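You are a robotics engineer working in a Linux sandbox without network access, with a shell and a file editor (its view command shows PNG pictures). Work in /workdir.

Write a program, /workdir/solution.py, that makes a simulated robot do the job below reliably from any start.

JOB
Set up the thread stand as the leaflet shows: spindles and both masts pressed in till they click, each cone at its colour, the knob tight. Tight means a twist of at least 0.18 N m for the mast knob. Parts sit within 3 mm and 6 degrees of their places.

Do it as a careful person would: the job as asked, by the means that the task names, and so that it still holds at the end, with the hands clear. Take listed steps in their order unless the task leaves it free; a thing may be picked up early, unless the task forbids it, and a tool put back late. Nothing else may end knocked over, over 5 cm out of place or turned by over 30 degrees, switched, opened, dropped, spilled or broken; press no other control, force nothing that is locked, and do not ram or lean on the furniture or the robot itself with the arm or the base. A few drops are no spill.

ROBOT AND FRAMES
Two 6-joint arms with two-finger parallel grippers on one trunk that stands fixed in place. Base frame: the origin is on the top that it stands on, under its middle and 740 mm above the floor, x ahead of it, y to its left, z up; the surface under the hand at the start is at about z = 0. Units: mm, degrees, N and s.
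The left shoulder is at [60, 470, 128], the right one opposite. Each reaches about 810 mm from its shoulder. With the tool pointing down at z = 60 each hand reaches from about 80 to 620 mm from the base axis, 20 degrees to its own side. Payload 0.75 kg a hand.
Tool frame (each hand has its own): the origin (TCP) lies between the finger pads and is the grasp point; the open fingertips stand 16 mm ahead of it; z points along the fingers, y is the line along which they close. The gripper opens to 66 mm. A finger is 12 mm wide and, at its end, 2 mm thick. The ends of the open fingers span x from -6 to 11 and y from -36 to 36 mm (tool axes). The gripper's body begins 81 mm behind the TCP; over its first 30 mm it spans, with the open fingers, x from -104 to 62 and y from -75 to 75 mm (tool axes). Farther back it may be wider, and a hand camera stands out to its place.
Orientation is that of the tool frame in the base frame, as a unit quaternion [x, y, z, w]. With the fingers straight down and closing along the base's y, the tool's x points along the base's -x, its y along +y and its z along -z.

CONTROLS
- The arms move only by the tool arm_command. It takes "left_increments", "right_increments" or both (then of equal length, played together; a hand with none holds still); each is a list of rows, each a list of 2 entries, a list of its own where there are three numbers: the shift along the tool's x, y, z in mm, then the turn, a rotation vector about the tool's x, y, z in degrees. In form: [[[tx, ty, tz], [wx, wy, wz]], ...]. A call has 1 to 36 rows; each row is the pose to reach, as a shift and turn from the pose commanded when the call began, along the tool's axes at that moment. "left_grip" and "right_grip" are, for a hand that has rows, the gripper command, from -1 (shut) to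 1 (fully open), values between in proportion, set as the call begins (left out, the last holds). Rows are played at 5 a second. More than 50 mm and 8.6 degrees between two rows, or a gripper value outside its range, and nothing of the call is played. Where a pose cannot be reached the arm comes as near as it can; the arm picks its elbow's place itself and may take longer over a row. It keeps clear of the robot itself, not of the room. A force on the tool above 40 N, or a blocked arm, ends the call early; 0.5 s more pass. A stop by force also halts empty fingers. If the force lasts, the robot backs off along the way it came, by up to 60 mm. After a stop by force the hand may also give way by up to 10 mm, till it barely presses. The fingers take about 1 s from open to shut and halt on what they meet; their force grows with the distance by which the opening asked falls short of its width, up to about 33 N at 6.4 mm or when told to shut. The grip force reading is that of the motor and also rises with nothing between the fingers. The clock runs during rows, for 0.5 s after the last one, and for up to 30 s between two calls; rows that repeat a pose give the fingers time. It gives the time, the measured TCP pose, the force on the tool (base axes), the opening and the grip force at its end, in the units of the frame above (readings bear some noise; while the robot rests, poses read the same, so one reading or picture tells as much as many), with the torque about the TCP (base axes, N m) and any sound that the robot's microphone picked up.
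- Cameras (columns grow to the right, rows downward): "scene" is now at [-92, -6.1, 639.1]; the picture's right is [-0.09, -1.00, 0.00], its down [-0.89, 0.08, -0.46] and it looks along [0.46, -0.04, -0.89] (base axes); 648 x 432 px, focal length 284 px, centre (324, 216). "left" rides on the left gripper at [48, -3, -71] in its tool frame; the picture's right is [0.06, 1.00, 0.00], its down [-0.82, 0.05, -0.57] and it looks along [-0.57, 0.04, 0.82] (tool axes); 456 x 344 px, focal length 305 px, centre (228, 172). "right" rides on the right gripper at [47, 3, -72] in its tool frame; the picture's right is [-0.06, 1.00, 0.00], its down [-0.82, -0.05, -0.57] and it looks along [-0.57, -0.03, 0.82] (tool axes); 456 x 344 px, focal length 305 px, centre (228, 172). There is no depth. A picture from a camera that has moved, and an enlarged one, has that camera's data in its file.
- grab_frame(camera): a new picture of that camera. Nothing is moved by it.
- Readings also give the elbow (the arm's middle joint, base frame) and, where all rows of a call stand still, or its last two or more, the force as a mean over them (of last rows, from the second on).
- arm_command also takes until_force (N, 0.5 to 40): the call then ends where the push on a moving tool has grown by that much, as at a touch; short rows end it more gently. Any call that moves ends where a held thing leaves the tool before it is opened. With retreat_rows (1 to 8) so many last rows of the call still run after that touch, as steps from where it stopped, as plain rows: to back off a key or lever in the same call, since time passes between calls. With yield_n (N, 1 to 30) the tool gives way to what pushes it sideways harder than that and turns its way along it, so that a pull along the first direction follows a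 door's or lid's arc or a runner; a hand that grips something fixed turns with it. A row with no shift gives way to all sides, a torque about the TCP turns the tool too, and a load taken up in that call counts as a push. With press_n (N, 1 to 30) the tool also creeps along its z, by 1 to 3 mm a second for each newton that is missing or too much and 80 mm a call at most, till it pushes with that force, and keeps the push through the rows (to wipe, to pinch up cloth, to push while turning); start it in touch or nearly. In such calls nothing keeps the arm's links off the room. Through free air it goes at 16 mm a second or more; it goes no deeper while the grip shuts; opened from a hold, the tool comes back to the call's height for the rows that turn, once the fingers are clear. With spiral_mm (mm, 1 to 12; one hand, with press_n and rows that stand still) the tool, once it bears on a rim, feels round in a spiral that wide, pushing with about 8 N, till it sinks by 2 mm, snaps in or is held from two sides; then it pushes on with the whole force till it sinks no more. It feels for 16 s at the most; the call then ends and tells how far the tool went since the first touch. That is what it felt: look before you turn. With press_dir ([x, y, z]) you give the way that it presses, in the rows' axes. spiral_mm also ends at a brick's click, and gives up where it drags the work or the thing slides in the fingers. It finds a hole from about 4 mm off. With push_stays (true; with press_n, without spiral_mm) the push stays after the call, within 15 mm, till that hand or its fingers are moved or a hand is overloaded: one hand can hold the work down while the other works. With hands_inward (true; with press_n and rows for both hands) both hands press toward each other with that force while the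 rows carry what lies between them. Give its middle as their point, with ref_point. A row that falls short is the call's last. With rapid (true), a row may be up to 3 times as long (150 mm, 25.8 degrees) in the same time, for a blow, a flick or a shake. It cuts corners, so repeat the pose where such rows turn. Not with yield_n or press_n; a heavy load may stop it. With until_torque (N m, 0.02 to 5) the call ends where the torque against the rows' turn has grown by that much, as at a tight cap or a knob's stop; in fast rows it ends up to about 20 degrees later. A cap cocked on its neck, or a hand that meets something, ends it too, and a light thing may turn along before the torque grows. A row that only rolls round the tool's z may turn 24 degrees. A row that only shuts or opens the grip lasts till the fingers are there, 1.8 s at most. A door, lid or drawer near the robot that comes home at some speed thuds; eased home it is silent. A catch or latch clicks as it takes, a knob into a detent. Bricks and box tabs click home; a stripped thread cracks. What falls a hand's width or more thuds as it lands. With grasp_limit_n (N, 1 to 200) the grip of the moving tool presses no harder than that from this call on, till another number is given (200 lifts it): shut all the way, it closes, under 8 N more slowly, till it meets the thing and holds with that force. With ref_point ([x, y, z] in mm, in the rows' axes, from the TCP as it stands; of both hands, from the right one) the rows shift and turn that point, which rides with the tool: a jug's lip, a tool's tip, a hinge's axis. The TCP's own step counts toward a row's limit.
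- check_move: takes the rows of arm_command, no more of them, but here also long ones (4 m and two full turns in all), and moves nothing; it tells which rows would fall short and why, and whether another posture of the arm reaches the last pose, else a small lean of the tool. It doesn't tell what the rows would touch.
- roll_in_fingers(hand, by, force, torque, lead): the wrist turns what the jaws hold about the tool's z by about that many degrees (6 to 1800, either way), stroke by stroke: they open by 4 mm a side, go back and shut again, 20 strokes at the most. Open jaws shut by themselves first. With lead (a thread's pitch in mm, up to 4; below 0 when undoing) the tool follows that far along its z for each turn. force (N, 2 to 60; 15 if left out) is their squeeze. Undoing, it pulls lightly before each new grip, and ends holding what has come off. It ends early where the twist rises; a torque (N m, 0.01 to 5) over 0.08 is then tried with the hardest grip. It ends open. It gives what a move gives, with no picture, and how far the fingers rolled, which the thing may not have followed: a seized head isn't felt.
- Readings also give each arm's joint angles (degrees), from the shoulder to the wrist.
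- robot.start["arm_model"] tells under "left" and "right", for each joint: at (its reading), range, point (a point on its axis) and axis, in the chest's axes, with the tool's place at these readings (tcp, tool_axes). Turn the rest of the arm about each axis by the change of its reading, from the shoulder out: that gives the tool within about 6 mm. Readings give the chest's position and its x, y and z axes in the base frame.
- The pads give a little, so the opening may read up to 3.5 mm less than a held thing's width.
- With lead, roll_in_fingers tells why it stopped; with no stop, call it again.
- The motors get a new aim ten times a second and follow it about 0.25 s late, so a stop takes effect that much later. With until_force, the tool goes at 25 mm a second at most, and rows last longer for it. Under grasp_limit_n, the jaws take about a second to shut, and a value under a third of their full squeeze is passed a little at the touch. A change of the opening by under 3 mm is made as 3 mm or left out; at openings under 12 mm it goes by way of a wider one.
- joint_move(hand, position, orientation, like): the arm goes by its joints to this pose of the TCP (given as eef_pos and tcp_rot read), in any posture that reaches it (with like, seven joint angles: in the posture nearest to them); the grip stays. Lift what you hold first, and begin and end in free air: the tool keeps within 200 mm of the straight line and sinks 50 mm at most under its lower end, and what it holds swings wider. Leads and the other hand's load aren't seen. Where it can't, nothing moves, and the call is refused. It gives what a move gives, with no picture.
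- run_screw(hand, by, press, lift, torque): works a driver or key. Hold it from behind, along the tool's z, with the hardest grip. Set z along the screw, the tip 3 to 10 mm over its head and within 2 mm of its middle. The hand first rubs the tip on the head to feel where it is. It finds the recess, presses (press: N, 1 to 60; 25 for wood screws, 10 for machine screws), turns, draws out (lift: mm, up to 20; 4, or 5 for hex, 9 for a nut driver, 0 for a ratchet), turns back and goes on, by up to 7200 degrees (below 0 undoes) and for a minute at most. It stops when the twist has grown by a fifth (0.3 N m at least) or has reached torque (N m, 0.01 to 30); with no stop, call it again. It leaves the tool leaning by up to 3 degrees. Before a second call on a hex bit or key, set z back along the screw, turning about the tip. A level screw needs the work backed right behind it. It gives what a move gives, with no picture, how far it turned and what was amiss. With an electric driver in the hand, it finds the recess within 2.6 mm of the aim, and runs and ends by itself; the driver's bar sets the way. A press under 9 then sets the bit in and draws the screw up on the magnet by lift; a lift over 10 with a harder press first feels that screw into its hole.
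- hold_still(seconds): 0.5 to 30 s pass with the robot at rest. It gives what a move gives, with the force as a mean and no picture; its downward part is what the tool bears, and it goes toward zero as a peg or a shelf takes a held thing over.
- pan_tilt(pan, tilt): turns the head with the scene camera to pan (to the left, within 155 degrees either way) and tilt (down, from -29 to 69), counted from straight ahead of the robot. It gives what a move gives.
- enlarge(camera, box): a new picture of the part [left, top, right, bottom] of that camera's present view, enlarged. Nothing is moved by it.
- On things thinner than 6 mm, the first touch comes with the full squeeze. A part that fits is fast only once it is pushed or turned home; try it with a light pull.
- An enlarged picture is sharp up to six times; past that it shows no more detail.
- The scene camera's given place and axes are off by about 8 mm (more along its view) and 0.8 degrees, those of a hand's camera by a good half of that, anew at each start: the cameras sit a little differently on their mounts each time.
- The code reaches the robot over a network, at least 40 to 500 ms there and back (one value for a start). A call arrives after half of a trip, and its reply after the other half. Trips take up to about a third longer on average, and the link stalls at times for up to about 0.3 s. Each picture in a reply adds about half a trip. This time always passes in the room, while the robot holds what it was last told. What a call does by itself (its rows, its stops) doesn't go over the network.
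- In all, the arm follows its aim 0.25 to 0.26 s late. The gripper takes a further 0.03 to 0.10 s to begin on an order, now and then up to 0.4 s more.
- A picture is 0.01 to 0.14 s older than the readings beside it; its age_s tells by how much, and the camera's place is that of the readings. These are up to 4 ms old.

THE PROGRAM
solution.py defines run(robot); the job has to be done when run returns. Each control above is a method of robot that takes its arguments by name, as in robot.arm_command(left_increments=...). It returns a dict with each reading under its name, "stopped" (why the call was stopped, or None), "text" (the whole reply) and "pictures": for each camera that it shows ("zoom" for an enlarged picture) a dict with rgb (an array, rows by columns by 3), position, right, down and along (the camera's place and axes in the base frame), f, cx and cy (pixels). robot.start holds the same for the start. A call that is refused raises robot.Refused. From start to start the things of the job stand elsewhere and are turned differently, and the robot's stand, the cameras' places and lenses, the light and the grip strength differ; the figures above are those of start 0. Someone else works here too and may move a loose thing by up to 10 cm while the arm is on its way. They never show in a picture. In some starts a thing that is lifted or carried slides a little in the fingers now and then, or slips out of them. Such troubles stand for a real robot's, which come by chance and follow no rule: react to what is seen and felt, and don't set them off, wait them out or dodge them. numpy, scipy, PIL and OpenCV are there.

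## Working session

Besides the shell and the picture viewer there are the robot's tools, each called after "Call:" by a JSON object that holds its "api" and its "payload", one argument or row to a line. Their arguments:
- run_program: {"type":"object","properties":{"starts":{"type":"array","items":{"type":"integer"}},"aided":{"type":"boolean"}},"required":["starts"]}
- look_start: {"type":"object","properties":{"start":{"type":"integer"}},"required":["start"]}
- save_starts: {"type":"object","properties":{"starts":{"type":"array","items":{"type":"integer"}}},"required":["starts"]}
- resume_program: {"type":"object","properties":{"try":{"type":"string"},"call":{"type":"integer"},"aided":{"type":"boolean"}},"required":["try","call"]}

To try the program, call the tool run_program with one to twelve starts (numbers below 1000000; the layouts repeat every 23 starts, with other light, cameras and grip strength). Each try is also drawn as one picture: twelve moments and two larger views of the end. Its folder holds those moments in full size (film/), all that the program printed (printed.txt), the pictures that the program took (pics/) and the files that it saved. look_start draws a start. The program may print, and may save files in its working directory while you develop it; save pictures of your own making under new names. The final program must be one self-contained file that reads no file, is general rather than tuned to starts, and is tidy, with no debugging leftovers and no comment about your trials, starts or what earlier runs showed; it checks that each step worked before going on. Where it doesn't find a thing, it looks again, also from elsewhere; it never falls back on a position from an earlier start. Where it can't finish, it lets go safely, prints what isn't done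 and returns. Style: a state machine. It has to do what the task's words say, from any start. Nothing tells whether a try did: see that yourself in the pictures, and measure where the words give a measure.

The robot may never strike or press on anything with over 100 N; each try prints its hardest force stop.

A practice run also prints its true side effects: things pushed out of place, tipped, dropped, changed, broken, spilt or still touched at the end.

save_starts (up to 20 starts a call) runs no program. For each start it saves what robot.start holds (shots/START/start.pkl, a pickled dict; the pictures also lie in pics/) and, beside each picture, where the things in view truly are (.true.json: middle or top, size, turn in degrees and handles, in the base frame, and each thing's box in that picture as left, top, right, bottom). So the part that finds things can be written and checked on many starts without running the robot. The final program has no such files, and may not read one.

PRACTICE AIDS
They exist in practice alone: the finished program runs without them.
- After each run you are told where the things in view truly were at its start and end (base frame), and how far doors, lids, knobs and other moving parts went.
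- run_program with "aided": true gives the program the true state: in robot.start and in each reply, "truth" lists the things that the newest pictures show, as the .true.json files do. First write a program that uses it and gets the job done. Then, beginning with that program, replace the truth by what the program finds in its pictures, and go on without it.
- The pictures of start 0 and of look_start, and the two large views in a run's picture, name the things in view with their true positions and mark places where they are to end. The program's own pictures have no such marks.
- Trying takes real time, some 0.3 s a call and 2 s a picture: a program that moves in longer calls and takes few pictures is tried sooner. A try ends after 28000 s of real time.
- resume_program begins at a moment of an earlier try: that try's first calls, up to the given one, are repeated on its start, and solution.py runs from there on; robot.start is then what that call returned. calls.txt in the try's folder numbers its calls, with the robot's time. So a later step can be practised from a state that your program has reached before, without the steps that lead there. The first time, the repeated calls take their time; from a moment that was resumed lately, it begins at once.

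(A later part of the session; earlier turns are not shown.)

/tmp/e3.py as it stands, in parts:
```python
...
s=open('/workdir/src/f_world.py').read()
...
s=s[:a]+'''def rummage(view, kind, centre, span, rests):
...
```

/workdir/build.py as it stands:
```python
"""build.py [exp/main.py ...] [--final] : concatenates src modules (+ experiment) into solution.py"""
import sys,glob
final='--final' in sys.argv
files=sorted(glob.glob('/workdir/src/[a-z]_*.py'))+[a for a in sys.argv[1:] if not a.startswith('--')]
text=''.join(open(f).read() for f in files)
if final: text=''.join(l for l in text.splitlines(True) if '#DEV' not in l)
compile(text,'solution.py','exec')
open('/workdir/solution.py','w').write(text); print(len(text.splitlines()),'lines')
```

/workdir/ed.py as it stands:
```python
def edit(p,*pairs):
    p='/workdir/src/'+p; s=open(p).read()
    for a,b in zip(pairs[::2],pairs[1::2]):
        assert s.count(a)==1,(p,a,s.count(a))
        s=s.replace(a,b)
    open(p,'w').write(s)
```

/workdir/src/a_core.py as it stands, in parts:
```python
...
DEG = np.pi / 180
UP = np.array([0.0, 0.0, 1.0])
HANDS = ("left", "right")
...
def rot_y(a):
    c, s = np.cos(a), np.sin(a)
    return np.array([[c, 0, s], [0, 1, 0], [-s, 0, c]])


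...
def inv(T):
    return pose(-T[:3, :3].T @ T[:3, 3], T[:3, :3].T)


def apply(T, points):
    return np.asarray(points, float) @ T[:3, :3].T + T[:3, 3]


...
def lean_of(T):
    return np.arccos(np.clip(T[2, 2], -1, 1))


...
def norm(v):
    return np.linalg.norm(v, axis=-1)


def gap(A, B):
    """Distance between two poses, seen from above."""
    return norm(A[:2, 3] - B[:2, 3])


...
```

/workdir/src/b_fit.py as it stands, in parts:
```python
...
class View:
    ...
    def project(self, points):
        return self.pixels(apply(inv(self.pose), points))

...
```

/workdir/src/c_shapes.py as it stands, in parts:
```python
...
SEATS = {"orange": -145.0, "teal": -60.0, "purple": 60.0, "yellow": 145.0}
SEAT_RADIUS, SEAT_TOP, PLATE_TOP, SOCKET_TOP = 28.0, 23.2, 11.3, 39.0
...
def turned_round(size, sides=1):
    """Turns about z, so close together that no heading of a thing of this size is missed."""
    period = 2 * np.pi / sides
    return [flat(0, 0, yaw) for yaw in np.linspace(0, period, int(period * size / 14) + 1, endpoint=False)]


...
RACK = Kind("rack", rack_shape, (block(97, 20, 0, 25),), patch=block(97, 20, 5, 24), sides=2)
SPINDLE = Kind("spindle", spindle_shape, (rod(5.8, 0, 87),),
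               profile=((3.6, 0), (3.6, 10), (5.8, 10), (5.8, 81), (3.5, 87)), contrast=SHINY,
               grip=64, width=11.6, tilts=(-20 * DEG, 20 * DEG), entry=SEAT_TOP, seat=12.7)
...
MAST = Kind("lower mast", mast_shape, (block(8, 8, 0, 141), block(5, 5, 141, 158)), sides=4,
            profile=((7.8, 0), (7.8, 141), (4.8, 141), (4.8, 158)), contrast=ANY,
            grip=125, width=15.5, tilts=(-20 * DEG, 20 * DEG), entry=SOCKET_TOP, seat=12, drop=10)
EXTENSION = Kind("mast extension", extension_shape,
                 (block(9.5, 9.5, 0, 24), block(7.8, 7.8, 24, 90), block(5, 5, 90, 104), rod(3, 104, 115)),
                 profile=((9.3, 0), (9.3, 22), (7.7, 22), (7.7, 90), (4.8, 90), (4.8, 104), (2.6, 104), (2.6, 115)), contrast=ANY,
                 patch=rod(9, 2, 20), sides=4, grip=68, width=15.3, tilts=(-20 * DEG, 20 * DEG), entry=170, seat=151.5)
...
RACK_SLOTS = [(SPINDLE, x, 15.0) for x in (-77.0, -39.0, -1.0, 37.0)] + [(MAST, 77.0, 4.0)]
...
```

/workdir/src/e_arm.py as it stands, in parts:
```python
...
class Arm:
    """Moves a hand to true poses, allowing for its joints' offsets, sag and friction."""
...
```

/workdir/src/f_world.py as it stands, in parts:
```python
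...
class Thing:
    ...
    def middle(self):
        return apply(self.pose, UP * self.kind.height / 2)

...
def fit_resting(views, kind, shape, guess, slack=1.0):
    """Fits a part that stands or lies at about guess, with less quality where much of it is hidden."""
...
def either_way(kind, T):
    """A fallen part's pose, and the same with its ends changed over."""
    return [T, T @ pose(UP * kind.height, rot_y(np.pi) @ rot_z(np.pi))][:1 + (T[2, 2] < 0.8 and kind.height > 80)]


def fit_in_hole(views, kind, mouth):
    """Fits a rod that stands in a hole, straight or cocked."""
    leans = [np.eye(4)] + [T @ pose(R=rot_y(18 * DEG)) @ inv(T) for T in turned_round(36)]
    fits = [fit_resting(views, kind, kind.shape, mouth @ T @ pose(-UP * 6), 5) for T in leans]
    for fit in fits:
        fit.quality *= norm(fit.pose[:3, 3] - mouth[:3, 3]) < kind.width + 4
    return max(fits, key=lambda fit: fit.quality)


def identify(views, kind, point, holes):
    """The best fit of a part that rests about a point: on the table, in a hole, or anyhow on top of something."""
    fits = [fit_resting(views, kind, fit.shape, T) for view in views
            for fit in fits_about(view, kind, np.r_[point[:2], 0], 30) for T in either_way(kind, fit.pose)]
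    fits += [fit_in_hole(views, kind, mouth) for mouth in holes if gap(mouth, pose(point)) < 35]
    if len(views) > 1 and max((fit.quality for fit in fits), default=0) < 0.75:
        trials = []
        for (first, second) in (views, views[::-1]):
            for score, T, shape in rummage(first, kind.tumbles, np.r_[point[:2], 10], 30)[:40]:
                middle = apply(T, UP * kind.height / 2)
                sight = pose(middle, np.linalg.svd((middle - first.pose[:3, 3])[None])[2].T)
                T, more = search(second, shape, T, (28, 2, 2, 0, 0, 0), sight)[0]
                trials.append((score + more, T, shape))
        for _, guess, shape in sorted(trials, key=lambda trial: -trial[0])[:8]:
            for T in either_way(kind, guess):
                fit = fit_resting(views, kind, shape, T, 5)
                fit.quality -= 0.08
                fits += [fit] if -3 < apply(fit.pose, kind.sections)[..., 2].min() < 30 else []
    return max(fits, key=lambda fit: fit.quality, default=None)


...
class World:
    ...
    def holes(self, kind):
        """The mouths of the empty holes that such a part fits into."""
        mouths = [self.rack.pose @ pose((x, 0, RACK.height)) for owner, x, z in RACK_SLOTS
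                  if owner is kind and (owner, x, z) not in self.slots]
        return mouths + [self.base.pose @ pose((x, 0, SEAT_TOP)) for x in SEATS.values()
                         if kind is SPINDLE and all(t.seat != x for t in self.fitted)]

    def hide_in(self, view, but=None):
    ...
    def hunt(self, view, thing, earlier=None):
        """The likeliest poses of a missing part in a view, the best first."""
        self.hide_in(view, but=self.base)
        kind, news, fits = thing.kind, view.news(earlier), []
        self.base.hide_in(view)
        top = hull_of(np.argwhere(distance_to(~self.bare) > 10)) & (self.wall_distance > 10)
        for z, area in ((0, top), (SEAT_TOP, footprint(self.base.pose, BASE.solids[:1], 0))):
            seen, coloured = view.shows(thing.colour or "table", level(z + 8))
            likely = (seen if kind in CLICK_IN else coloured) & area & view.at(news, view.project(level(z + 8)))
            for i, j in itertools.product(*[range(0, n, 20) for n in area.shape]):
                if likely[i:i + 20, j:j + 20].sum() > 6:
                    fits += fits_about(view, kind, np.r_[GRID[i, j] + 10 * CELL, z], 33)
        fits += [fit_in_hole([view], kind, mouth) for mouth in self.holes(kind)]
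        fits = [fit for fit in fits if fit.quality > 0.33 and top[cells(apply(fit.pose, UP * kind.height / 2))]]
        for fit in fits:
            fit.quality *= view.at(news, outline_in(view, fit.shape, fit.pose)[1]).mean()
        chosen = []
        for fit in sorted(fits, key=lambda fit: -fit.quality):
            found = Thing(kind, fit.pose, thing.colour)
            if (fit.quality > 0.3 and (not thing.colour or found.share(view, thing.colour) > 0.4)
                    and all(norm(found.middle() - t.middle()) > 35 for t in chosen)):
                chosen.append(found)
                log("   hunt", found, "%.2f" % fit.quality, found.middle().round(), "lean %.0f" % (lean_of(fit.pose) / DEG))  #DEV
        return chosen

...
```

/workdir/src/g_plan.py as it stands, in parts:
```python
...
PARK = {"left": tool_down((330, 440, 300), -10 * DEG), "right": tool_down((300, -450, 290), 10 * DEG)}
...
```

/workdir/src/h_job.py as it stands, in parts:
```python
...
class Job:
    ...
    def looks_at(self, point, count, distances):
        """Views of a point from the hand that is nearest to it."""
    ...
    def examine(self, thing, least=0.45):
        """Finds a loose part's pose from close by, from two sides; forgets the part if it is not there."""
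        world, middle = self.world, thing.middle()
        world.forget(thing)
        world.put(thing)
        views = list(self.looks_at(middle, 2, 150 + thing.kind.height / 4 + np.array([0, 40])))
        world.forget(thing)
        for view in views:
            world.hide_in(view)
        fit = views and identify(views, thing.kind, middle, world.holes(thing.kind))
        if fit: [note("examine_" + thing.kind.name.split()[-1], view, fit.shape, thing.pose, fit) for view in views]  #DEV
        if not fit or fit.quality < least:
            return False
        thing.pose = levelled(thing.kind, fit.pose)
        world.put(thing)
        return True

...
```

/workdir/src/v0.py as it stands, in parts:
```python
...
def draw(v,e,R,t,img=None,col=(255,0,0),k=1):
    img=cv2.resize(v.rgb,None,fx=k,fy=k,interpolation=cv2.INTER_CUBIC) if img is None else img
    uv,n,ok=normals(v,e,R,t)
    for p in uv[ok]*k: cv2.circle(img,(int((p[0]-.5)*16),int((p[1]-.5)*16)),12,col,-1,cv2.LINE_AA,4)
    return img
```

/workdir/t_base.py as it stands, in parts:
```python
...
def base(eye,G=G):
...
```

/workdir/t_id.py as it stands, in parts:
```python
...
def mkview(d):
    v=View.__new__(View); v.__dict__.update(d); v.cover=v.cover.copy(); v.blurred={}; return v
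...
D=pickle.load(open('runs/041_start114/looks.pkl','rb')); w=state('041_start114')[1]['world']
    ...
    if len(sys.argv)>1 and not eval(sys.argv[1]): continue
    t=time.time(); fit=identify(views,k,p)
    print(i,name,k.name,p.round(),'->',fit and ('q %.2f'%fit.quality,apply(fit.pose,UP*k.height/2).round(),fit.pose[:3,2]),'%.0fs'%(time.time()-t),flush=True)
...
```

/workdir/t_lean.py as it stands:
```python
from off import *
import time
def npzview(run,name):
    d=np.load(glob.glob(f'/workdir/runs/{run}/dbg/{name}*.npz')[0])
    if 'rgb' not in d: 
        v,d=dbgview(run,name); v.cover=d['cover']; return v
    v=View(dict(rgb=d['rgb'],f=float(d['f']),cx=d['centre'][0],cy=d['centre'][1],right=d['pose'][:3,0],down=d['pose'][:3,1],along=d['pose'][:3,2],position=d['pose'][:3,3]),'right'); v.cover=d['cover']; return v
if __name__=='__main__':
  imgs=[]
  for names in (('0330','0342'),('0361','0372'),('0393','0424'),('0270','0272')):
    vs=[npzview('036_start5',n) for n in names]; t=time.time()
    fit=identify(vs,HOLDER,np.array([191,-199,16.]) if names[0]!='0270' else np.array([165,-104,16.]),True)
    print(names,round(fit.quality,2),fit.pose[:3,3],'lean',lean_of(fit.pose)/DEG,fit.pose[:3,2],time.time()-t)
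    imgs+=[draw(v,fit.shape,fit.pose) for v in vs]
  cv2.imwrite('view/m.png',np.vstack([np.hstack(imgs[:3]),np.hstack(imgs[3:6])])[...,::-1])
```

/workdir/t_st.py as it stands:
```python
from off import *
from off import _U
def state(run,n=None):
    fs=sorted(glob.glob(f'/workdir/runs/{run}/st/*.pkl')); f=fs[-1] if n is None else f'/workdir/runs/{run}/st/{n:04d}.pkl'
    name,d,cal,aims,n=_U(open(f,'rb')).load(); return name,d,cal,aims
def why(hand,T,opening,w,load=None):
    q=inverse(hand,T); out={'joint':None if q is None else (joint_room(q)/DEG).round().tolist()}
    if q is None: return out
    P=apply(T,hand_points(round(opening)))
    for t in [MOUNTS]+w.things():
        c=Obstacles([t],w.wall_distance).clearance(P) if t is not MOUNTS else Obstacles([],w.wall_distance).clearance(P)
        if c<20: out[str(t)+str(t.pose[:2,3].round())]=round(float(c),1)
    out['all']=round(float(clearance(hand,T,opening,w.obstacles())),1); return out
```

```bash
cd /workdir && cat src/e_arm.py
```

```text
# ---------------------------------------------------------------- the robot

class Rig:
    """The robot with its latest readings and its calibration."""

    def __init__(self, robot):
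        self.robot, self.reading, self.clicks = robot, robot.start, 0
        self.calibration = Calibration(robot.start)
        self.arms = {hand: Arm(self, hand) for hand in HANDS}

    def call(self, control, **arguments):
        try:
            reply = getattr(self.robot, control)(**arguments)
        except self.robot.Refused as refusal:
            raise Setback(f"{control} was refused: {refusal}")
        if "left_eef_pos" in reply:
            self.reading = reply
        self.clicks += "snap" in str(reply.get("heard"))
        self.calls = getattr(self, "calls", 0) + 1  #DEV
        more = [l for l in reply["text"].split("\n") if not l.startswith(("left_", "right_", "chest", "head", "time", "left joints", "right joints", "stops so far"))]  #DEV
        if more and control not in ("grab_frame", "enlarge"): log("      #%d" % self.calls, control, more)  #DEV
        return reply

    def view(self, picture, camera):
        view = View(picture, camera)
        view.pose = self.calibration.camera(camera, view.reported)
        view.number = self.calls  #DEV
        return view

    def overview(self):
        """A sharp picture of the whole table, put together from six enlarged ones."""
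        tiles = [[self.call("enlarge", camera="scene", box=[left, top, left + 216, top + 144])["pictures"]["zoom"]
                  for left in (0, 216, 432)] for top in (60, 204)]
        rgb = np.vstack([np.hstack([tile["rgb"] for tile in row]) for row in tiles])
        return self.view({**tiles[0][0], "rgb": rgb}, "scene")


class Arm:
    """Moves a hand to true poses, allowing for its joints' offsets, sag and friction."""

    STIFFNESS = np.array([200, 350, 350, 100, 150, 50]) * 1000.0    # of the joints, N mm per radian
    STICK = np.array([0.04, 0.12, 0.12, 0.15, 0.12, 0.15]) * DEG    # a joint is not reversed for less
    TOUCH = 5.5                                                     # a greater force is no noise

    def __init__(self, rig, hand):
        self.rig, self.hand, self.joints = rig, hand, (None, None)
        self.resync(0)

    def read(self, what):
        return self.rig.reading[f"{self.hand}_{what}"]

    def read_joints(self):
        """The joint angles that agree best with both the joints' readings and the tool's."""
        if self.joints[0] is not self.rig.reading:
            q = np.delete(self.read("joint angles"), 2) * DEG * ((-1, 1, 1, -1, 1, -1) if self.hand == "left" else 1)
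            weights = 1 / np.repeat([0.08, 0.06 * DEG], 3)
            J = jacobian(self.hand, q) * weights[:, None]
            misfit = difference(read_pose(self.rig.reading, self.hand), forward(self.hand, q)) * weights
            self.joints = self.rig.reading, q + np.linalg.solve(J.T @ J + np.eye(6) / (0.03 * DEG) ** 2, J.T @ misfit)
        return self.joints[1]

    def pose(self):
        return forward(self.hand, self.read_joints() + self.rig.calibration.offsets(self.hand))

    def opening(self):
        return self.read("gripper_width")

    def force(self):
        return np.array(self.read("wrist_force"))

    def touches(self):
        return norm(self.force()) > self.TOUCH

    def look(self, spare=0.0):
        """The hand camera's view with the fingers covered, but for so much more between them."""
        view = self.rig.view(self.rig.call("grab_frame", camera=self.hand)["pictures"][self.hand], self.hand)
        for side in (-1, 1):
            view.hide(apply(self.pose(), finger_points(self.opening() + spare, side, back=-60)), margin=1.0)
        return view

    def hide_in(self, view):
        corner, elbow, wrist, T = links(self.hand, inverse(self.hand, self.pose()))
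        joints = [SHOULDER[self.hand], corner, elbow, wrist]
        for ends in zip(joints, joints[1:]):
            view.hide(np.vstack([end + skin(rod(45, -40, 40)) for end in ends]))
        view.hide(apply(T, hand_points(66)), margin=12)

    def trailing(self):
        """For each joint, how far (-1 to 1) the aim has gone into the friction's dead band."""
        q = self.read_joints()
        sag, band = joint_friction(self.hand, q)
        return np.clip((self.aim - q - sag) / band, -1, 1)

    def aims(self, poses):
        """The joint aims that make the hand pass through these poses, and the last trailing."""
        q, trailing, aims = self.read_joints(), self.trailing(), []
        for T in poses:
            wanted = inverse(self.hand, T)
            if wanted is None:
                raise Setback("a pose is out of reach")
            wanted = wanted - self.rig.calibration.offsets(self.hand)
            way = np.sign(wanted - q)
            moves = np.abs(wanted - q) > self.STICK * (1 - trailing * way) / 2
            q, trailing = np.where(moves, wanted, q), np.where(moves, way, trailing)
            sag, band = joint_friction(self.hand, q)
            aims.append(q + sag + band * trailing)
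        return aims, trailing

    def lead(self, force):
        """How far the aim has to lead the joints for the hand to push with this force."""
        return force @ jacobian(self.hand, self.read_joints())[:3] / self.STIFFNESS

    def command(self, aims, opening=None, **options):
        """Plays joint aims in one call; tells why it was stopped, if it was."""
        to_start = inv(forward(self.hand, self.aim))
        rows = [twist(to_start @ forward(self.hand, aim)) for aim in aims]
        options[self.hand + "_increments"] = [[r[:3].tolist(), (r[3:] / DEG).tolist()] for r in rows]
        if opening is not None:
            options[self.hand + "_grip"] = float(np.clip(opening / 33 - 1, -1, 1))
        stopped = self.rig.call("arm_command", **options)["stopped"]
        TRACE.append((self.hand, self.aim, np.array(aims), self.read_joints(), self.read("wrist_force") + self.read("moment"), stopped, self.opening(), self.rig.calls))  #DEV
        self.aim = self.read_joints() if stopped else aims[-1]
        return stopped

    def play(self, aims, opening=None):
        """Plays any number of joint aims, with more between them where a step is too long for a row."""
        rows = [self.aim]
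        for aim in aims:
            step = twist(inv(forward(self.hand, rows[-1])) @ forward(self.hand, aim))
            n = int(max(norm(step[:3]) / 46, norm(step[3:]) / (8 * DEG))) + 1
            rows += list(np.linspace(rows[-1], aim, n + 1)[1:])
        for some in np.array_split(rows[1:] + rows[-1:], (len(rows) + 35) // 36):
            stopped = self.command(some, opening)
            if stopped:
                raise Setback(f"the {self.hand} arm was stopped: {stopped}")

    def resync(self, trailing):
        q = self.read_joints()
        sag, band = joint_friction(self.hand, q)
        self.aim = q + sag + band * trailing

    def glide(self, *route, step=15.0, opening=None):
        """Goes through the poses of a route in straight lines."""
        self.follow([T for A, B in zip((self.pose(), *route), route) for T in straight(A, B, step)], opening)
        if step < 15: log("      glide", self.pose()[:3, 3] - route[-1][:3, 3], (rotvec(self.pose() @ inv(route[-1])) / DEG).round(1), "z %.1f" % route[-1][2, 3], self.read("wrist_force"))  #DEV

    def swing(self, T, opening=None):
        """Goes to T with every joint turning evenly."""
        joints = np.linspace(inverse(self.hand, self.pose()), inverse(self.hand, T), int(effort(self.pose(), T) / 30) + 2)
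        self.follow([forward(self.hand, q) for q in joints[1:]], opening)

    def follow(self, poses, opening=None):
        before = self.read_joints()
        aims, trailing = self.aims(poses)
        self.play(aims, opening)
        if not self.touches():
            went_along = (self.read_joints() - before) * trailing > 0.05 * DEG
            self.resync(np.where(went_along, trailing, self.trailing()))

    def ease(self, T, hops, back=UP):
        """Comes to T from one side in hops, each of which corrects the error of the one before."""
        for hop in hops:
            self.glide(shifted(T, back * hop), step=6)

    def settle(self, T, within=1.2):
        """Corrects what is left of the error at T, unless the hand touches something."""
        for allowed in np.array([1, 1, 1, 2, 2]) * within:
            if norm(difference(self.pose(), T)[:3] * (1, 1, 0.7)) > allowed and not self.touches():
                self.glide(T, step=6)

    def feel_down(self, most):
        """Goes down in short hops until the hand touches something."""
        start = self.pose()
        for depth in np.arange(2, most + 1, 2):
            if not self.touches():
                self.glide(shifted(start, -UP * depth), step=6)

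    def relax(self):
        """Takes the push off the hand where it stands."""
        q = self.read_joints()
        self.play(np.linspace(self.aim, q + joint_friction(self.hand, q)[0], 4)[1:])

    def set_opening(self, opening):
        self.play([self.aim] * 3, opening)
        log("      opening", opening, self.opening(), self.read("gripper_force"))  #DEV
        return self.opening()

    def press(self, forces=(12, 18, 23, 27, 31, 34, 36, 38, 39)):
        """Pushes down harder and harder until there is a click; tells whether there was."""
        clicks, start = self.rig.clicks, self.pose()
        for force in forces:
            strayed = (self.pose() - start)[:3, 3]
            wanted = (self.force() - UP * force) * (0.4, 0.4, 1) - strayed * (1, 1, 0)
            aims = np.linspace(self.aim, self.aim + self.lead(wanted), 5)[[1, 2, 3, 4, 4, 4]]
            stopped = self.command(aims)
            log("      press", force, self.pose()[:3, 3] - start[:3, 3], "F", self.read("wrist_force"))  #DEV
            if stopped or self.rig.clicks > clicks or norm(self.pose()[:3, 3] - start[:3, 3]) > 14:
                break
        self.relax()
        return self.rig.clicks > clicks

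    def haul(self, poses, force):
        """Passes through poses against about this force, leaning in by as much more as the hand lags.

        It ends early when what it holds begins to work out of the fingers.
        """
        aims, lean, opening = self.aims(poses)[0], self.lead(force), self.opening()
        for i in range(0, len(poses), 3):
            if self.opening() < opening - 0.5:
                break
            self.play([aim + lean for aim in aims[i:i + 3]])
            lean += 0.7 * (inverse(self.hand, poses[i:i + 3][-1]) - inverse(self.hand, self.pose()))
            log("      haul", self.pose()[:3, 3] - poses[i:i + 3][-1][:3, 3], lean / DEG, self.read("wrist_force"), self.opening())  #DEV
        self.relax()

    def roll(self, to, step, **options):
        """Turns the last joint alone; tells why it was stopped, if it was."""
        end = np.r_[self.aim[:5], to]
        stopped = self.command(np.linspace(self.aim, end, int(abs(to - self.aim[5]) / step) + 2)[1:], **options)
        self.aim = np.r_[end[:5], self.aim[5]]
        log("      roll", (self.read_joints()[5] / DEG).round(1), "lag %.1f" % ((self.aim[5] - self.read_joints()[5]) / DEG), self.pose()[:3, 3], "F", self.read("wrist_force"), "M", self.read("moment"), self.opening())  #DEV
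        return stopped

    def wring(self, torque):
        """Turns the last joint on by degrees until it twists this hard; tells the most that it did."""
        twists = [0.0]
        while len(twists) < 14 and twists[-1] < torque:
            self.roll(self.aim[5] + DEG, DEG)
            twists.append(self.read("moment")[2])
        self.relax()
        return max(twists)
```

```bash
cd /workdir && cat > e1.py <<'E'
from ed import edit
edit('f_world.py',
'''def fit_in_hole(views, kind, mouth):
    """Fits a rod that stands in a hole, straight or cocked."""
    leans = [np.eye(4)] + [T @ pose(R=rot_y(18 * DEG)) @ inv(T) for T in turned_round(36)]
    fits = [fit_resting(views, kind, kind.shape, mouth @ T @ pose(-UP * 6), 5) for T in leans]
    for fit in fits:
        fit.quality *= norm(fit.pose[:3, 3] - mouth[:3, 3]) < kind.width + 4
''','''def fit_in_hole(views, kind, mouth, depth):
    """Fits a rod that stands in a hole, right down in it or cocked in its mouth."""
    cocked = [T @ pose(R=rot_y(18 * DEG)) @ inv(T) @ pose(-UP * 4) for T in turned_round(36)]
    fits = [fit_resting(views, kind, kind.shape, mouth @ T, 5) for T in [pose(-UP * depth)] + cocked]
    for fit in fits:
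        fit.quality *= gap(fit.pose, mouth) < 8 and -depth - 4 < fit.pose[2, 3] - mouth[2, 3] < 3
''',
'''    fits += [fit_in_hole(views, kind, mouth) for mouth in holes if gap(mouth, pose(point)) < 35]''',
'''    fits += [fit_in_hole(views, kind, *hole) for hole in holes if gap(hole[0], pose(point)) < 35]''',
'''        """The mouths of the empty holes that such a part fits into."""
        mouths = [self.rack.pose @ pose((x, 0, RACK.height)) for owner, x, z in RACK_SLOTS
                  if owner is kind and (owner, x, z) not in self.slots]
        return mouths + [self.base.pose @ pose((x, 0, SEAT_TOP)) for x in SEATS.values()
                         if kind is SPINDLE and all(t.seat != x for t in self.fitted)]
''','''        """The empty holes that such a part fits into: their mouths and depths."""
        holes = [(self.rack.pose @ pose((x, 0, RACK.height)), RACK.height - z) for owner, x, z in RACK_SLOTS
                 if owner is kind and (owner, x, z) not in self.slots]
        return holes + [(self.base.pose @ pose((x, 0, SEAT_TOP)), SEAT_TOP - kind.seat) for x in SEATS.values()
                        if kind is SPINDLE and all(t.seat != x for t in self.fitted)]
''',
'''        fits += [fit_in_hole([view], kind, mouth) for mouth in self.holes(kind)]''','''        fits += [fit_in_hole([view], kind, *hole) for hole in self.holes(kind)]''')
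E
python3 e1.py && sed -i 's/fit=identify(views,k,p)/fit=identify(views,k,p,w.holes(k) if name=="114" else [])/' t_id.py && python3 t_id.py 'i<9' && cat > t_c.py <<'E'
from t_id import *
import io,off
print(D.keys())
v=mkview(D['overview']) if isinstance(D['overview'],dict) else D['overview']
class A:
    def __init__(s,h): s.hand=h
    def pose(s): return PARK[s.hand]
    hide_in=Arm.hide_in
for h in HANDS: A(h).hide_in(v)
t=time.time(); r=w.hunt(v,Thing(SPINDLE,None,None),None)
print(time.time()-t,[(t.middle().round(),round(lean_of(t.pose)/DEG)) for t in r])
img=v.rgb.copy(); img[v.cover>20]//=np.array([1,1,2],'u1')
for t in r: img=draw(v,SPINDLE.silhouette,t.pose,img)
cv2.imwrite('view/m.png',img[...,::-1])
E
python3 t_c.py
```

```text
0 114 spindle [ 387. -225.   62.] -> ('q 0.69', array([ 391., -219.,   63.]), array([ 0.34, -0.15,  0.93])) 5s
1 114 spindle [ 387. -225.   62.] -> ('q 0.67', array([ 391., -219.,   63.]), array([ 0.34, -0.15,  0.93])) 5s
2 114 spindle [ 387. -225.   62.] -> ('q 0.67', array([ 391., -220.,   63.]), array([ 0.33, -0.12,  0.94])) 5s
3 114 spindle [ 335. -243.   26.] -> ('q 0.77', array([ 340., -238.,   25.]), array([-0.91,  0.31, -0.28])) 8s
4 114 spindle [ 335. -243.   26.] -> ('q 0.86', array([ 339., -238.,   26.]), array([-0.91,  0.31, -0.27])) 5s
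5 114 spindle [ 335. -243.   26.] -> ('q 0.71', array([ 340., -238.,   27.]), array([-0.92,  0.31, -0.24])) 6s
6 114 spindle [ 321. -316.    6.] -> ('q 0.78', array([ 327., -312.,    6.]), array([-0.04, -1.  , -0.  ])) 1s
7 114 spindle [ 321. -316.    6.] -> ('q 0.88', array([ 326., -313.,    7.]), array([-0.04, -1.  , -0.  ])) 1s
8 114 spindle [ 321. -316.    6.] -> ('q 0.84', array([ 328., -312.,    6.]), array([ 0.07,  1.  , -0.01])) 1s
dict_keys(['overview', 'looks'])
   hunt spindle 0.76 [ 453. -247.    6.] lean 90
   hunt spindle 0.64 [ 421. -231.   44.] lean 0
   hunt spindle 0.54 [ 391. -218.   64.] lean 21
   hunt spindle 0.54 [ 328. -315.    6.] lean 90
   hunt spindle 0.50 [299.  28.  29.] lean 90
   hunt spindle 0.50 [ 321. -153.   29.] lean 90
   hunt spindle 0.49 [ 345. -239.   29.] lean 90
   hunt spindle 0.46 [349.  41.  29.] lean 90
   hunt spindle 0.45 [ 224. -186.   29.] lean 90
   hunt spindle 0.43 [278. -30.  29.] lean 90
   hunt spindle 0.43 [ 224. -282.   29.] lean 90
   hunt spindle 0.43 [ 278. -270.   29.] lean 90
   hunt spindle 0.42 [303.  33.  67.] lean 0
   hunt spindle 0.42 [374.  -6.  29.] lean 90
   hunt spindle 0.41 [ 241. -139.   29.] lean 90
   hunt spindle 0.40 [ 202. -237.   29.] lean 90
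   hunt spindle 0.38 [351. -70.  29.] lean 90
   hunt spindle 0.38 [ 723. -536.    6.] lean 90
   hunt spindle 0.36 [ 260. -253.   60.] lean 18
   hunt spindle 0.34 [ 241. -299.   67.] lean 0
   hunt spindle 0.33 [ 663. -537.    6.] lean 90
   hunt spindle 0.33 [343.  17.  61.] lean 19
   hunt spindle 0.33 [262. -75.  29.] lean 90
   hunt spindle 0.31 [ 492. -264.    6.] lean 90
   hunt spindle 0.31 [ 202. -162.   44.] lean 0
36.71377611160278 [(array([ 453., -247.,    6.]), 90), (array([ 421., -231.,   44.]), 0), (array([ 391., -218.,   64.]), 21), (array([ 328., -315.,    6.]), 90), (array([299.,  28.,  29.]), 90), (array([ 321., -153.,   29.]), 90), (array([ 345., -239.,   29.]), 90), (array([349.,  41.,  29.]), 90), (array([ 224., -186.,   29.]), 90), (array([278., -30.,  29.]), 90), (array([ 224., -282.,   29.]), 90), (array([ 278., -270.,   29.]), 90), (array([303.,  33.,  67.]), 0), (array([374.,  -6.,  29.]), 90), (array([ 241., -139.,   29.]), 90), (array([ 202., -237.,   29.]), 90), (array([351., -70.,  29.]), 90), (array([ 723., -536.,    6.]), 90), (array([ 260., -253.,   60.]), 18), (array([ 241., -299.,   67.]), 0), (array([ 663., -537.,    6.]), 90), (array([343.,  17.,  61.]), 19), (array([262., -75.,  29.]), 90), (array([ 492., -264.,    6.]), 90), (array([ 202., -162.,   44.]), 0)]
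```

```bash
cd /workdir && cat > t_c.py <<'E'
from t_id import *
ims=[]
for i,(name,k,p,views) in enumerate(cases):
    if k not in (SPINDLE,MAST,EXTENSION) or i<3: continue
    fit=identify(views,k,p,[])
    if fit.quality<0.6 or fit.pose[2,2]>0.8: continue
    fs=[fit_resting(views,k,fit.shape,T,5 if abs(fit.pose[2,2])>0.1 else 1) for T in either_way(k,fit.pose)]
    print(i,name,k.name,[round(f.quality,2) for f in fs],fit.pose[:3,2],flush=True)
    if i in (6,8):
        for v in views:
            c=v.project(apply(fit.pose,UP*k.height/2)).astype(int)
            for f in fs:
                img=draw(v,f.shape,f.pose,k=2); img=np.pad(img,((200,200),(200,200),(0,0)))
                ims.append(img[2*c[1]:2*c[1]+400,2*c[0]:2*c[0]+400])
cv2.imwrite('view/m.png',np.vstack([np.hstack(ims[:4]),np.hstack(ims[4:])])[...,::-1])
E
python3 t_c.py
```

```text
3 114 spindle [np.float64(0.87), np.float64(0.76)] [-0.91  0.31 -0.28]
4 114 spindle [np.float64(0.93), np.float64(0.8)] [-0.91  0.31 -0.27]
5 114 spindle [np.float64(0.81), np.float64(0.67)] [-0.92  0.31 -0.24]
6 114 spindle [np.float64(0.79), np.float64(0.71)] [-0.04 -1.   -0.  ]
7 114 spindle [np.float64(0.89), np.float64(0.74)] [-0.04 -1.   -0.  ]
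8 114 spindle [np.float64(0.84), np.float64(0.81)] [ 0.07  1.   -0.01]
12 036_start0 0445 lower mast [np.float64(0.96), np.float64(0.78)] [-0.95 -0.32 -0.  ]
13 036_start0 0469 lower mast [np.float64(0.93), np.float64(0.76)] [-0.95 -0.32 -0.01]
14 036_start0 0493 lower mast [np.float64(0.73), np.float64(0.59)] [-0.95 -0.32 -0.  ]
15 036_start0 0529 lower mast [np.float64(0.96), np.float64(0.85)] [-0.95 -0.32  0.  ]
16 036_start0 0551 lower mast [np.float64(0.77), np.float64(0.76)] [-0.71  0.7   0.01]
17 036_start1 0192 spindle [np.float64(0.74), np.float64(0.64)] [-0.7   0.71 -0.06]
18 036_start4 0234 spindle [np.float64(0.77), np.float64(0.67)] [ 1.   -0.05 -0.  ]
19 036_start4 0255 spindle [np.float64(0.8), np.float64(0.73)] [ 0.7  -0.71 -0.  ]
20 036_start4 0280 spindle [np.float64(0.85), np.float64(0.8)] [ 0.71 -0.7  -0.  ]
24 036_start6 0145 spindle [np.float64(0.92), np.float64(0.74)] [ 0.67 -0.74  0.  ]
25 036_start6 0170 spindle [np.float64(0.91), np.float64(0.73)] [ 0.67 -0.74  0.  ]
26 036_start6 0196 spindle [np.float64(0.9), np.float64(0.75)] [ 0.67 -0.74  0.  ]
27 036_start6 0643 mast extension [np.float64(0.58), np.float64(0.4)] [ 0.41 -0.91 -0.03]
28 036_start7 0177 spindle [np.float64(0.86), np.float64(0.79)] [ 0.59 -0.81  0.  ]
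29 036_start7 0576 mast extension [np.float64(0.69), np.float64(0.49)] [-1.   -0.06 -0.03]
35 040_start114 0177 spindle [np.float64(0.7), np.float64(0.59)] [-0.17 -0.94  0.29]
```

View /workdir/view/m.png

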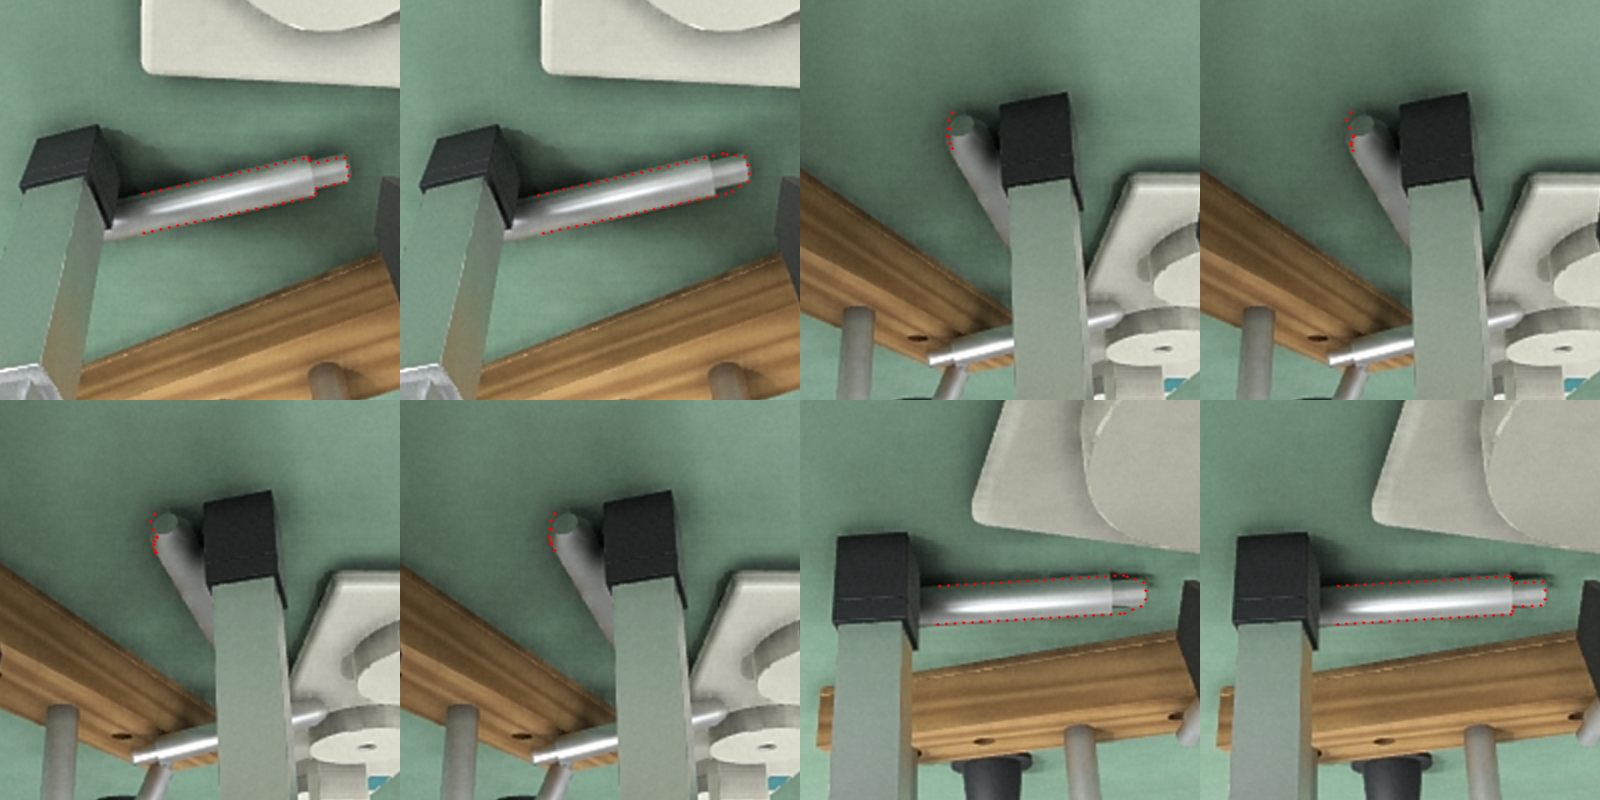

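```bash
cd /workdir && cat > e1.py <<'E'
from ed import edit
edit('f_world.py','''        for (first, second) in (views, views[::-1]):''','''        for first, second in zip(views, views[1:] + views[:1]):''')
edit('h_job.py','''views = list(self.looks_at(middle, 2, 150''','''views = list(self.looks_at(middle, 3, 150''','from close by, from two sides','from close by, from three sides')
E
python3 e1.py && python3 build.py && cp runs/037_start114/st/0112.pkl resume.pkl && python3 -m pyflakes solution.py 2>&1 | head
```

```text
2582 lines
python3.13: No module named pyflakes
```

Call:
{"api": "resume_program", "payload": {
  "try": "037_start114",
  "call": 112
}}

```text
start 114: the program ran to its end; ended at 2004 s after 684 calls; force stops 0; side effects: none; picture: runs/042_start114/film.png
truly, at the start (base frame, mm): thread stand base middle [357.0, 36.0, 20.0], turned -96.0 degrees; cone holder middle [481.0, -36.0, 16.0], turned -12.0 degrees; overlock cone middle [433.0, 313.0, 48.0], turned -38.0 degrees; cone holder middle [161.0, -330.0, 16.0], turned -1.0 degrees; overlock cone middle [168.0, 290.0, 48.0], turned 119.0 degrees; cone holder middle [161.0, -179.0, 16.0], turned 166.0 degrees; overlock cone middle [328.0, 300.0, 48.0], turned 93.0 degrees; cone holder middle [504.0, -339.0, 16.0], turned -119.0 degrees; overlock cone middle [187.0, 408.0, 48.0], turned 140.0 degrees; thread guide bar middle [228.0, 73.0, 7.0], turned -100.0 degrees; spindle middle [382.0, -229.0, 59.0], turned -84.0 degrees; spindle middle [386.0, -267.0, 59.0], turned -84.0 degrees; spindle middle [390.0, -305.0, 59.0], turned -84.0 degrees; spindle middle [395.0, -343.0, 59.0], turned -84.0 degrees; lower mast middle [399.0, -382.0, 83.0], turned -84.0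 degrees; mast extension middle [248.0, -232.0, 58.0], turned -116.0 degrees
truly, at the end (base frame, mm): thread stand base middle [298.0, -129.0, 20.0], turned -111.0 degrees; cone holder middle [323.0, -75.0, 39.0], turned -61.0 degrees; overlock cone middle [353.0, 4.0, 75.0], turned -73.0 degrees; overlock cone middle [324.0, -75.0, 75.0], turned -172.0 degrees; overlock cone middle [280.0, -188.0, 75.0], turned -33.0 degrees; overlock cone middle [251.0, -265.0, 75.0], turned 135.0 degrees; thread guide bar middle [301.0, -131.0, 248.0], turned -111.0 degrees; lower mast middle [301.0, -131.0, 90.0], turned -111.0 degrees; mast extension middle [301.0, -131.0, 209.0], turned -111.0 degrees; mast knob middle [301.0, -131.0, 264.0], turned 105.0 degrees; spindle block middle [387.0, -295.0, 13.0], turned -80.0 degrees; leaflet middle [638.0, 233.0, 133.0], turned -79.0 degrees
pick: the spindle is not where it was
pick: the spindle is not where it was
pick: the spindle is not where it was
pick: the purple cone is not where it was
The thread stand is set up.
```

```bash
cd /workdir && rm -f resume.pkl; grep -E "^== |SETBACK|^pick|examine|hunt .* 0\.[5-9]| spindle q=" runs/042_start114/log.txt | cut -c1-170 | head -120
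```

```text
== #112 survey t=270
== #119 choose t=274
== #119 hunt t=274
   hunt spindle 0.83 [ 458. -248.    6.] lean 90
   hunt spindle 0.61 [ 337. -236.   29.] lean 90
   hunt spindle 0.57 [ 327. -137.   29.] lean 90
   hunt spindle 0.54 [ 328. -315.    6.] lean 90
   hunt spindle 0.51 [ 420. -231.   44.] lean 0
   #127 examine_spindle q=0.22 n=49 d [  -0.1  -48.7   40.6 -123.6   -0.1    0. ] at [ 436.7 -292.     5.8]
   #129 examine_spindle q=0.22 n=49 d [  -0.1  -48.7   40.6 -123.6   -0.1    0. ] at [ 436.7 -292.     5.8]
   #132 examine_spindle q=0.22 n=49 d [  -0.1  -48.7   40.6 -123.6   -0.1    0. ] at [ 436.7 -292.     5.8]
   #134 examine_spindle q=0.75 n=161 d [ -8.3   0.4  87.7 177.1   0.1  23.8] at [ 379.2 -251.    37.3]
   #137 examine_spindle q=0.75 n=161 d [ -8.3   0.4  87.7 177.1   0.1  23.8] at [ 379.2 -251.    37.3]
   #140 examine_spindle q=0.75 n=161 d [ -8.3   0.4  87.7 177.1   0.1  23.8] at [ 379.2 -251.    37.3]
== #140 choose t=374
== #140 pick t=374
pick spindle [ 379.2  -250.99   37.33] lean 105 to None [ 465. -195.    0.] lean 0 right tilt -66 -55 cost 2.1
== #146 place t=397
== #155 choose t=419
== #155 pick t=419
pick spindle [ 465. -195.    0.] lean 0 to -145.0 [353.59  10.3   12.7 ] lean 0 right tilt 10 10 cost 0.1
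   #157 spindle q=0.14 n=9 d [-3.8  5.6  0.  -0.  -0.  -0. ] at [ 459.9 -190.5    0. ]
SETBACK pick the spindle is not where it was
== #157 recover t=426
== #159 survey t=430
== #166 choose t=435
== #166 hunt t=435
   hunt spindle 0.85 [ 461. -249.    6.] lean 90
   hunt spindle 0.68 [ 492. -230.    6.] lean 90
   hunt spindle 0.61 [ 421. -231.   44.] lean 0
   hunt spindle 0.53 [ 328. -314.    6.] lean 90
   hunt spindle 0.52 [ 318. -159.   29.] lean 90
   hunt spindle 0.52 [ 392. -218.   64.] lean 19
   #174 examine_spindle q=0.77 n=148 d [  -1.4  -57.7   66.1 -144.6    0.1   -0.5] at [ 461.9 -187.2    7.3]
   #176 examine_spindle q=0.77 n=148 d [  -1.4  -57.7   66.1 -144.6    0.1   -0.5] at [ 461.9 -187.2    7.3]
   #179 examine_spindle q=0.77 n=148 d [  -1.4  -57.7   66.1 -144.6    0.1   -0.5] at [ 461.9 -187.2    7.3]
== #179 choose t=497
== #179 pick t=497
pick spindle [ 461.89 -187.23    7.28] lean 90 to None [ 465. -180.    0.] lean 0 right tilt 53 53 cost 1.4
== #186 place t=518
== #196 choose t=537
== #196 pick t=537
pick spindle [ 465. -180.    0.] lean 0 to -145.0 [353.59  10.3   12.7 ] lean 0 right tilt 10 10 cost 0.1
   #198 spindle q=0.68 n=41 d [ 2.5 -1.7  0.1 -0.  -0.  -0. ] at [ 468.  -179.4    0.1]
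   #200 spindle q=0.58 n=34 d [ 0.2 -0.4  0.2 -0.1  0.  -0. ] at [ 468.4 -179.5    0.3]
== #204 place t=552
== #214 choose t=572
== #214 press t=572
== #222 choose t=587
== #222 pick t=587
pick spindle [ 386.09 -248.65   15.  ] lean 0 to -60.0 [324.57 -70.35  12.7 ] lean 0 right tilt 0 0 cost 0.1
   #224 spindle q=0.26 n=17 d [ 5.1  5.9 -0.   0.   0.   0. ] at [ 380.6 -243.1   15. ]
SETBACK pick the spindle is not where it was
== #224 recover t=591
== #226 survey t=595
== #233 choose t=600
== #233 hunt t=600
   hunt spindle 0.62 [ 421. -231.   44.] lean 0
   hunt spindle 0.54 [ 328. -315.    6.] lean 90
   hunt spindle 0.53 [ 330. -127.   29.] lean 90
   hunt spindle 0.53 [ 392. -218.   64.] lean 19
   hunt spindle 0.50 [ 259. -229.   67.] lean 0
   #241 examine_spindle q=0.18 n=49 d [ -5.9 -15.1  64.5   2.2 -41.    0.3] at [ 470.5 -269.9   11.5]
   #243 examine_spindle q=0.18 n=49 d [ -5.9 -15.1  64.5   2.2 -41.    0.3] at [ 470.5 -269.9   11.5]
   #246 examine_spindle q=0.18 n=49 d [ -5.9 -15.1  64.5   2.2 -41.    0.3] at [ 470.5 -269.9   11.5]
   #248 examine_spindle q=0.59 n=110 d [-45.   17.6  22.5   4.8  22.1 -19.9] at [ 375.9 -213.1   22.7]
   #250 examine_spindle q=0.59 n=110 d [-45.   17.6  22.5   4.8  22.1 -19.9] at [ 375.9 -213.1   22.7]
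   #253 examine_spindle q=0.59 n=110 d [-45.   17.6  22.5   4.8  22.1 -19.9] at [ 375.9 -213.1   22.7]
   #255 examine_spindle q=0.81 n=84 d [-0.4 -2.  -4.  -1.3  0.   0. ] at [ 328.9 -267.3    6.1]
   #257 examine_spindle q=0.81 n=84 d [-0.4 -2.  -4.  -1.3  0.   0. ] at [ 328.9 -267.3    6.1]
   #259 examine_spindle q=0.81 n=84 d [-0.4 -2.  -4.  -1.3  0.   0. ] at [ 328.9 -267.3    6.1]
== #259 choose t=717
== #259 pick t=717
pick spindle [ 393.4  -286.05   15.  ] lean 0 to -60.0 [324.57 -70.35  12.7 ] lean 0 right tilt 10 10 cost 0.1
   #261 spindle q=0.92 n=49 d [ 1.8 -3.   0.3  0.1  0.   0. ] at [ 390.8 -288.4   15.3]
   #263 spindle q=0.79 n=42 d [ 0.2 -0.3  0.4  0.   0.1  0. ] at [ 390.5 -288.6   15.7]
== #267 place t=744
== #277 choose t=763
== #277 press t=763
== #285 choose t=783
== #285 review t=783
   #287 examine_spindle q=0.85 n=91 d [-0.3  0.1  0.5  0.5  0.2 -0. ] at [ 329.  -267.8    6.4]
   #289 examine_spindle q=0.85 n=91 d [-0.3  0.1  0.5  0.5  0.2 -0. ] at [ 329.  -267.8    6.4]
   #291 examine_spindle q=0.85 n=91 d [-0.3  0.1  0.5  0.5  0.2 -0. ] at [ 329.  -267.8    6.4]
== #291 choose t=801
== #291 pick t=801
pick spindle [ 400.67 -323.35   15.  ] lean 0 to 60.0 [ 283.57 -182.79   12.7 ] lean 0 right tilt 10 10 cost 0.1
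   #293 spindle q=0.22 n=14 d [ 5.  -0.3  0.   0.  -0.  -0. ] at [ 401.3 -328.3   15. ]
SETBACK pick the spindle is not where it was
== #293 recover t=816
== #295 survey t=820
== #302 choose t=825
== #302 hunt t=825
   hunt spindle 0.77 [ 458. -248.    6.] lean 90
   hunt spindle 0.62 [ 420. -231.   44.] lean 0
   hunt spindle 0.51 [ 330. -128.   29.] lean 90
   hunt spindle 0.51 [ 391. -218.   65.] lean 20
   #310 examine_spindle q=0.26 n=54 d [   0.1  -59.5   49.8 -125.7   -0.2    0.1] at [ 439.1 -304.6    5.5]
   #312 examine_spindle q=0.26 n=54 d [   0.1  -59.5   49.8 -125.7   -0.2    0.1] at [ 439.1 -304.6    5.5]
   #315 examine_spindle q=0.26 n=54 d [   0.1  -59.5   49.8 -125.7   -0.2    0.1] at [ 439.1 -304.6    5.5]
   #317 examine_spindle q=0.67 n=121 d [-42.8  18.7  23.5  15.8  22.3 -78.2] at [ 377.6 -211.9   23.7]
   #319 examine_spindle q=0.67 n=121 d [-42.8  18.7  23.5  15.8  22.3 -78.2] at [ 377.6 -211.9   23.7]
   #322 examine_spindle q=0.67 n=121 d [-42.8  18.7  23.5  15.8  22.3 -78.2] at [ 377.6 -211.9   23.7]
== #322 choose t=924
== #322 review t=924
   #324 examine_spindle q=0.81 n=107 d [-1.1 -1.5  1.7 -1.3  0.4 -0. ] at [ 327.4 -269.4    7.5]
   #326 examine_spindle q=0.81 n=107 d [-1.1 -1.5  1.7 -1.3  0.4 -0. ] at [ 327.4 -269.4    7.5]
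   #328 examine_spindle q=0.81 n=107 d [-1.1 -1.5  1.7 -1.3  0.4 -0. ] at [ 327.4 -269.4    7.5]
== #328 choose t=949
== #328 pick t=949
pick spindle [ 377.61 -211.91   23.65] lean 25 to None [ 450. -195.    0.] lean 0 right tilt -17 -17 cost 0.1
== #334 place t=967
== #342 choose t=981
== #342 review t=981
   #344 examine_spindle q=0.80 n=103 d [ 1.1  1.  -1.7  1.  -0.6 -0. ] at [ 328.5 -267.7    6.4]
   #346 examine_spindle q=0.80 n=103 d [ 1.1  1.  -1.7  1.  -0.6 -0. ] at [ 328.5 -267.7    6.4]
   #348 examine_spindle q=0.80 n=103 d [ 1.1  1.  -1.7  1.  -0.6 -0. ] at [ 328.5 -267.7    6.4]
== #348 choose t=1000
== #348 pick t=1000
pick spindle [ 450. -195.    0.] lean 0 to 60.0 [ 283.57 -182.79   12.7 ] lean 0 right tilt 0 0 cost 0.0
```

```bash
cd /workdir && cp -r src src_bak12 && python3 build.py && ls resume.pkl
```

```text
2582 lines
ls: cannot access 'resume.pkl': No such file or directory
```

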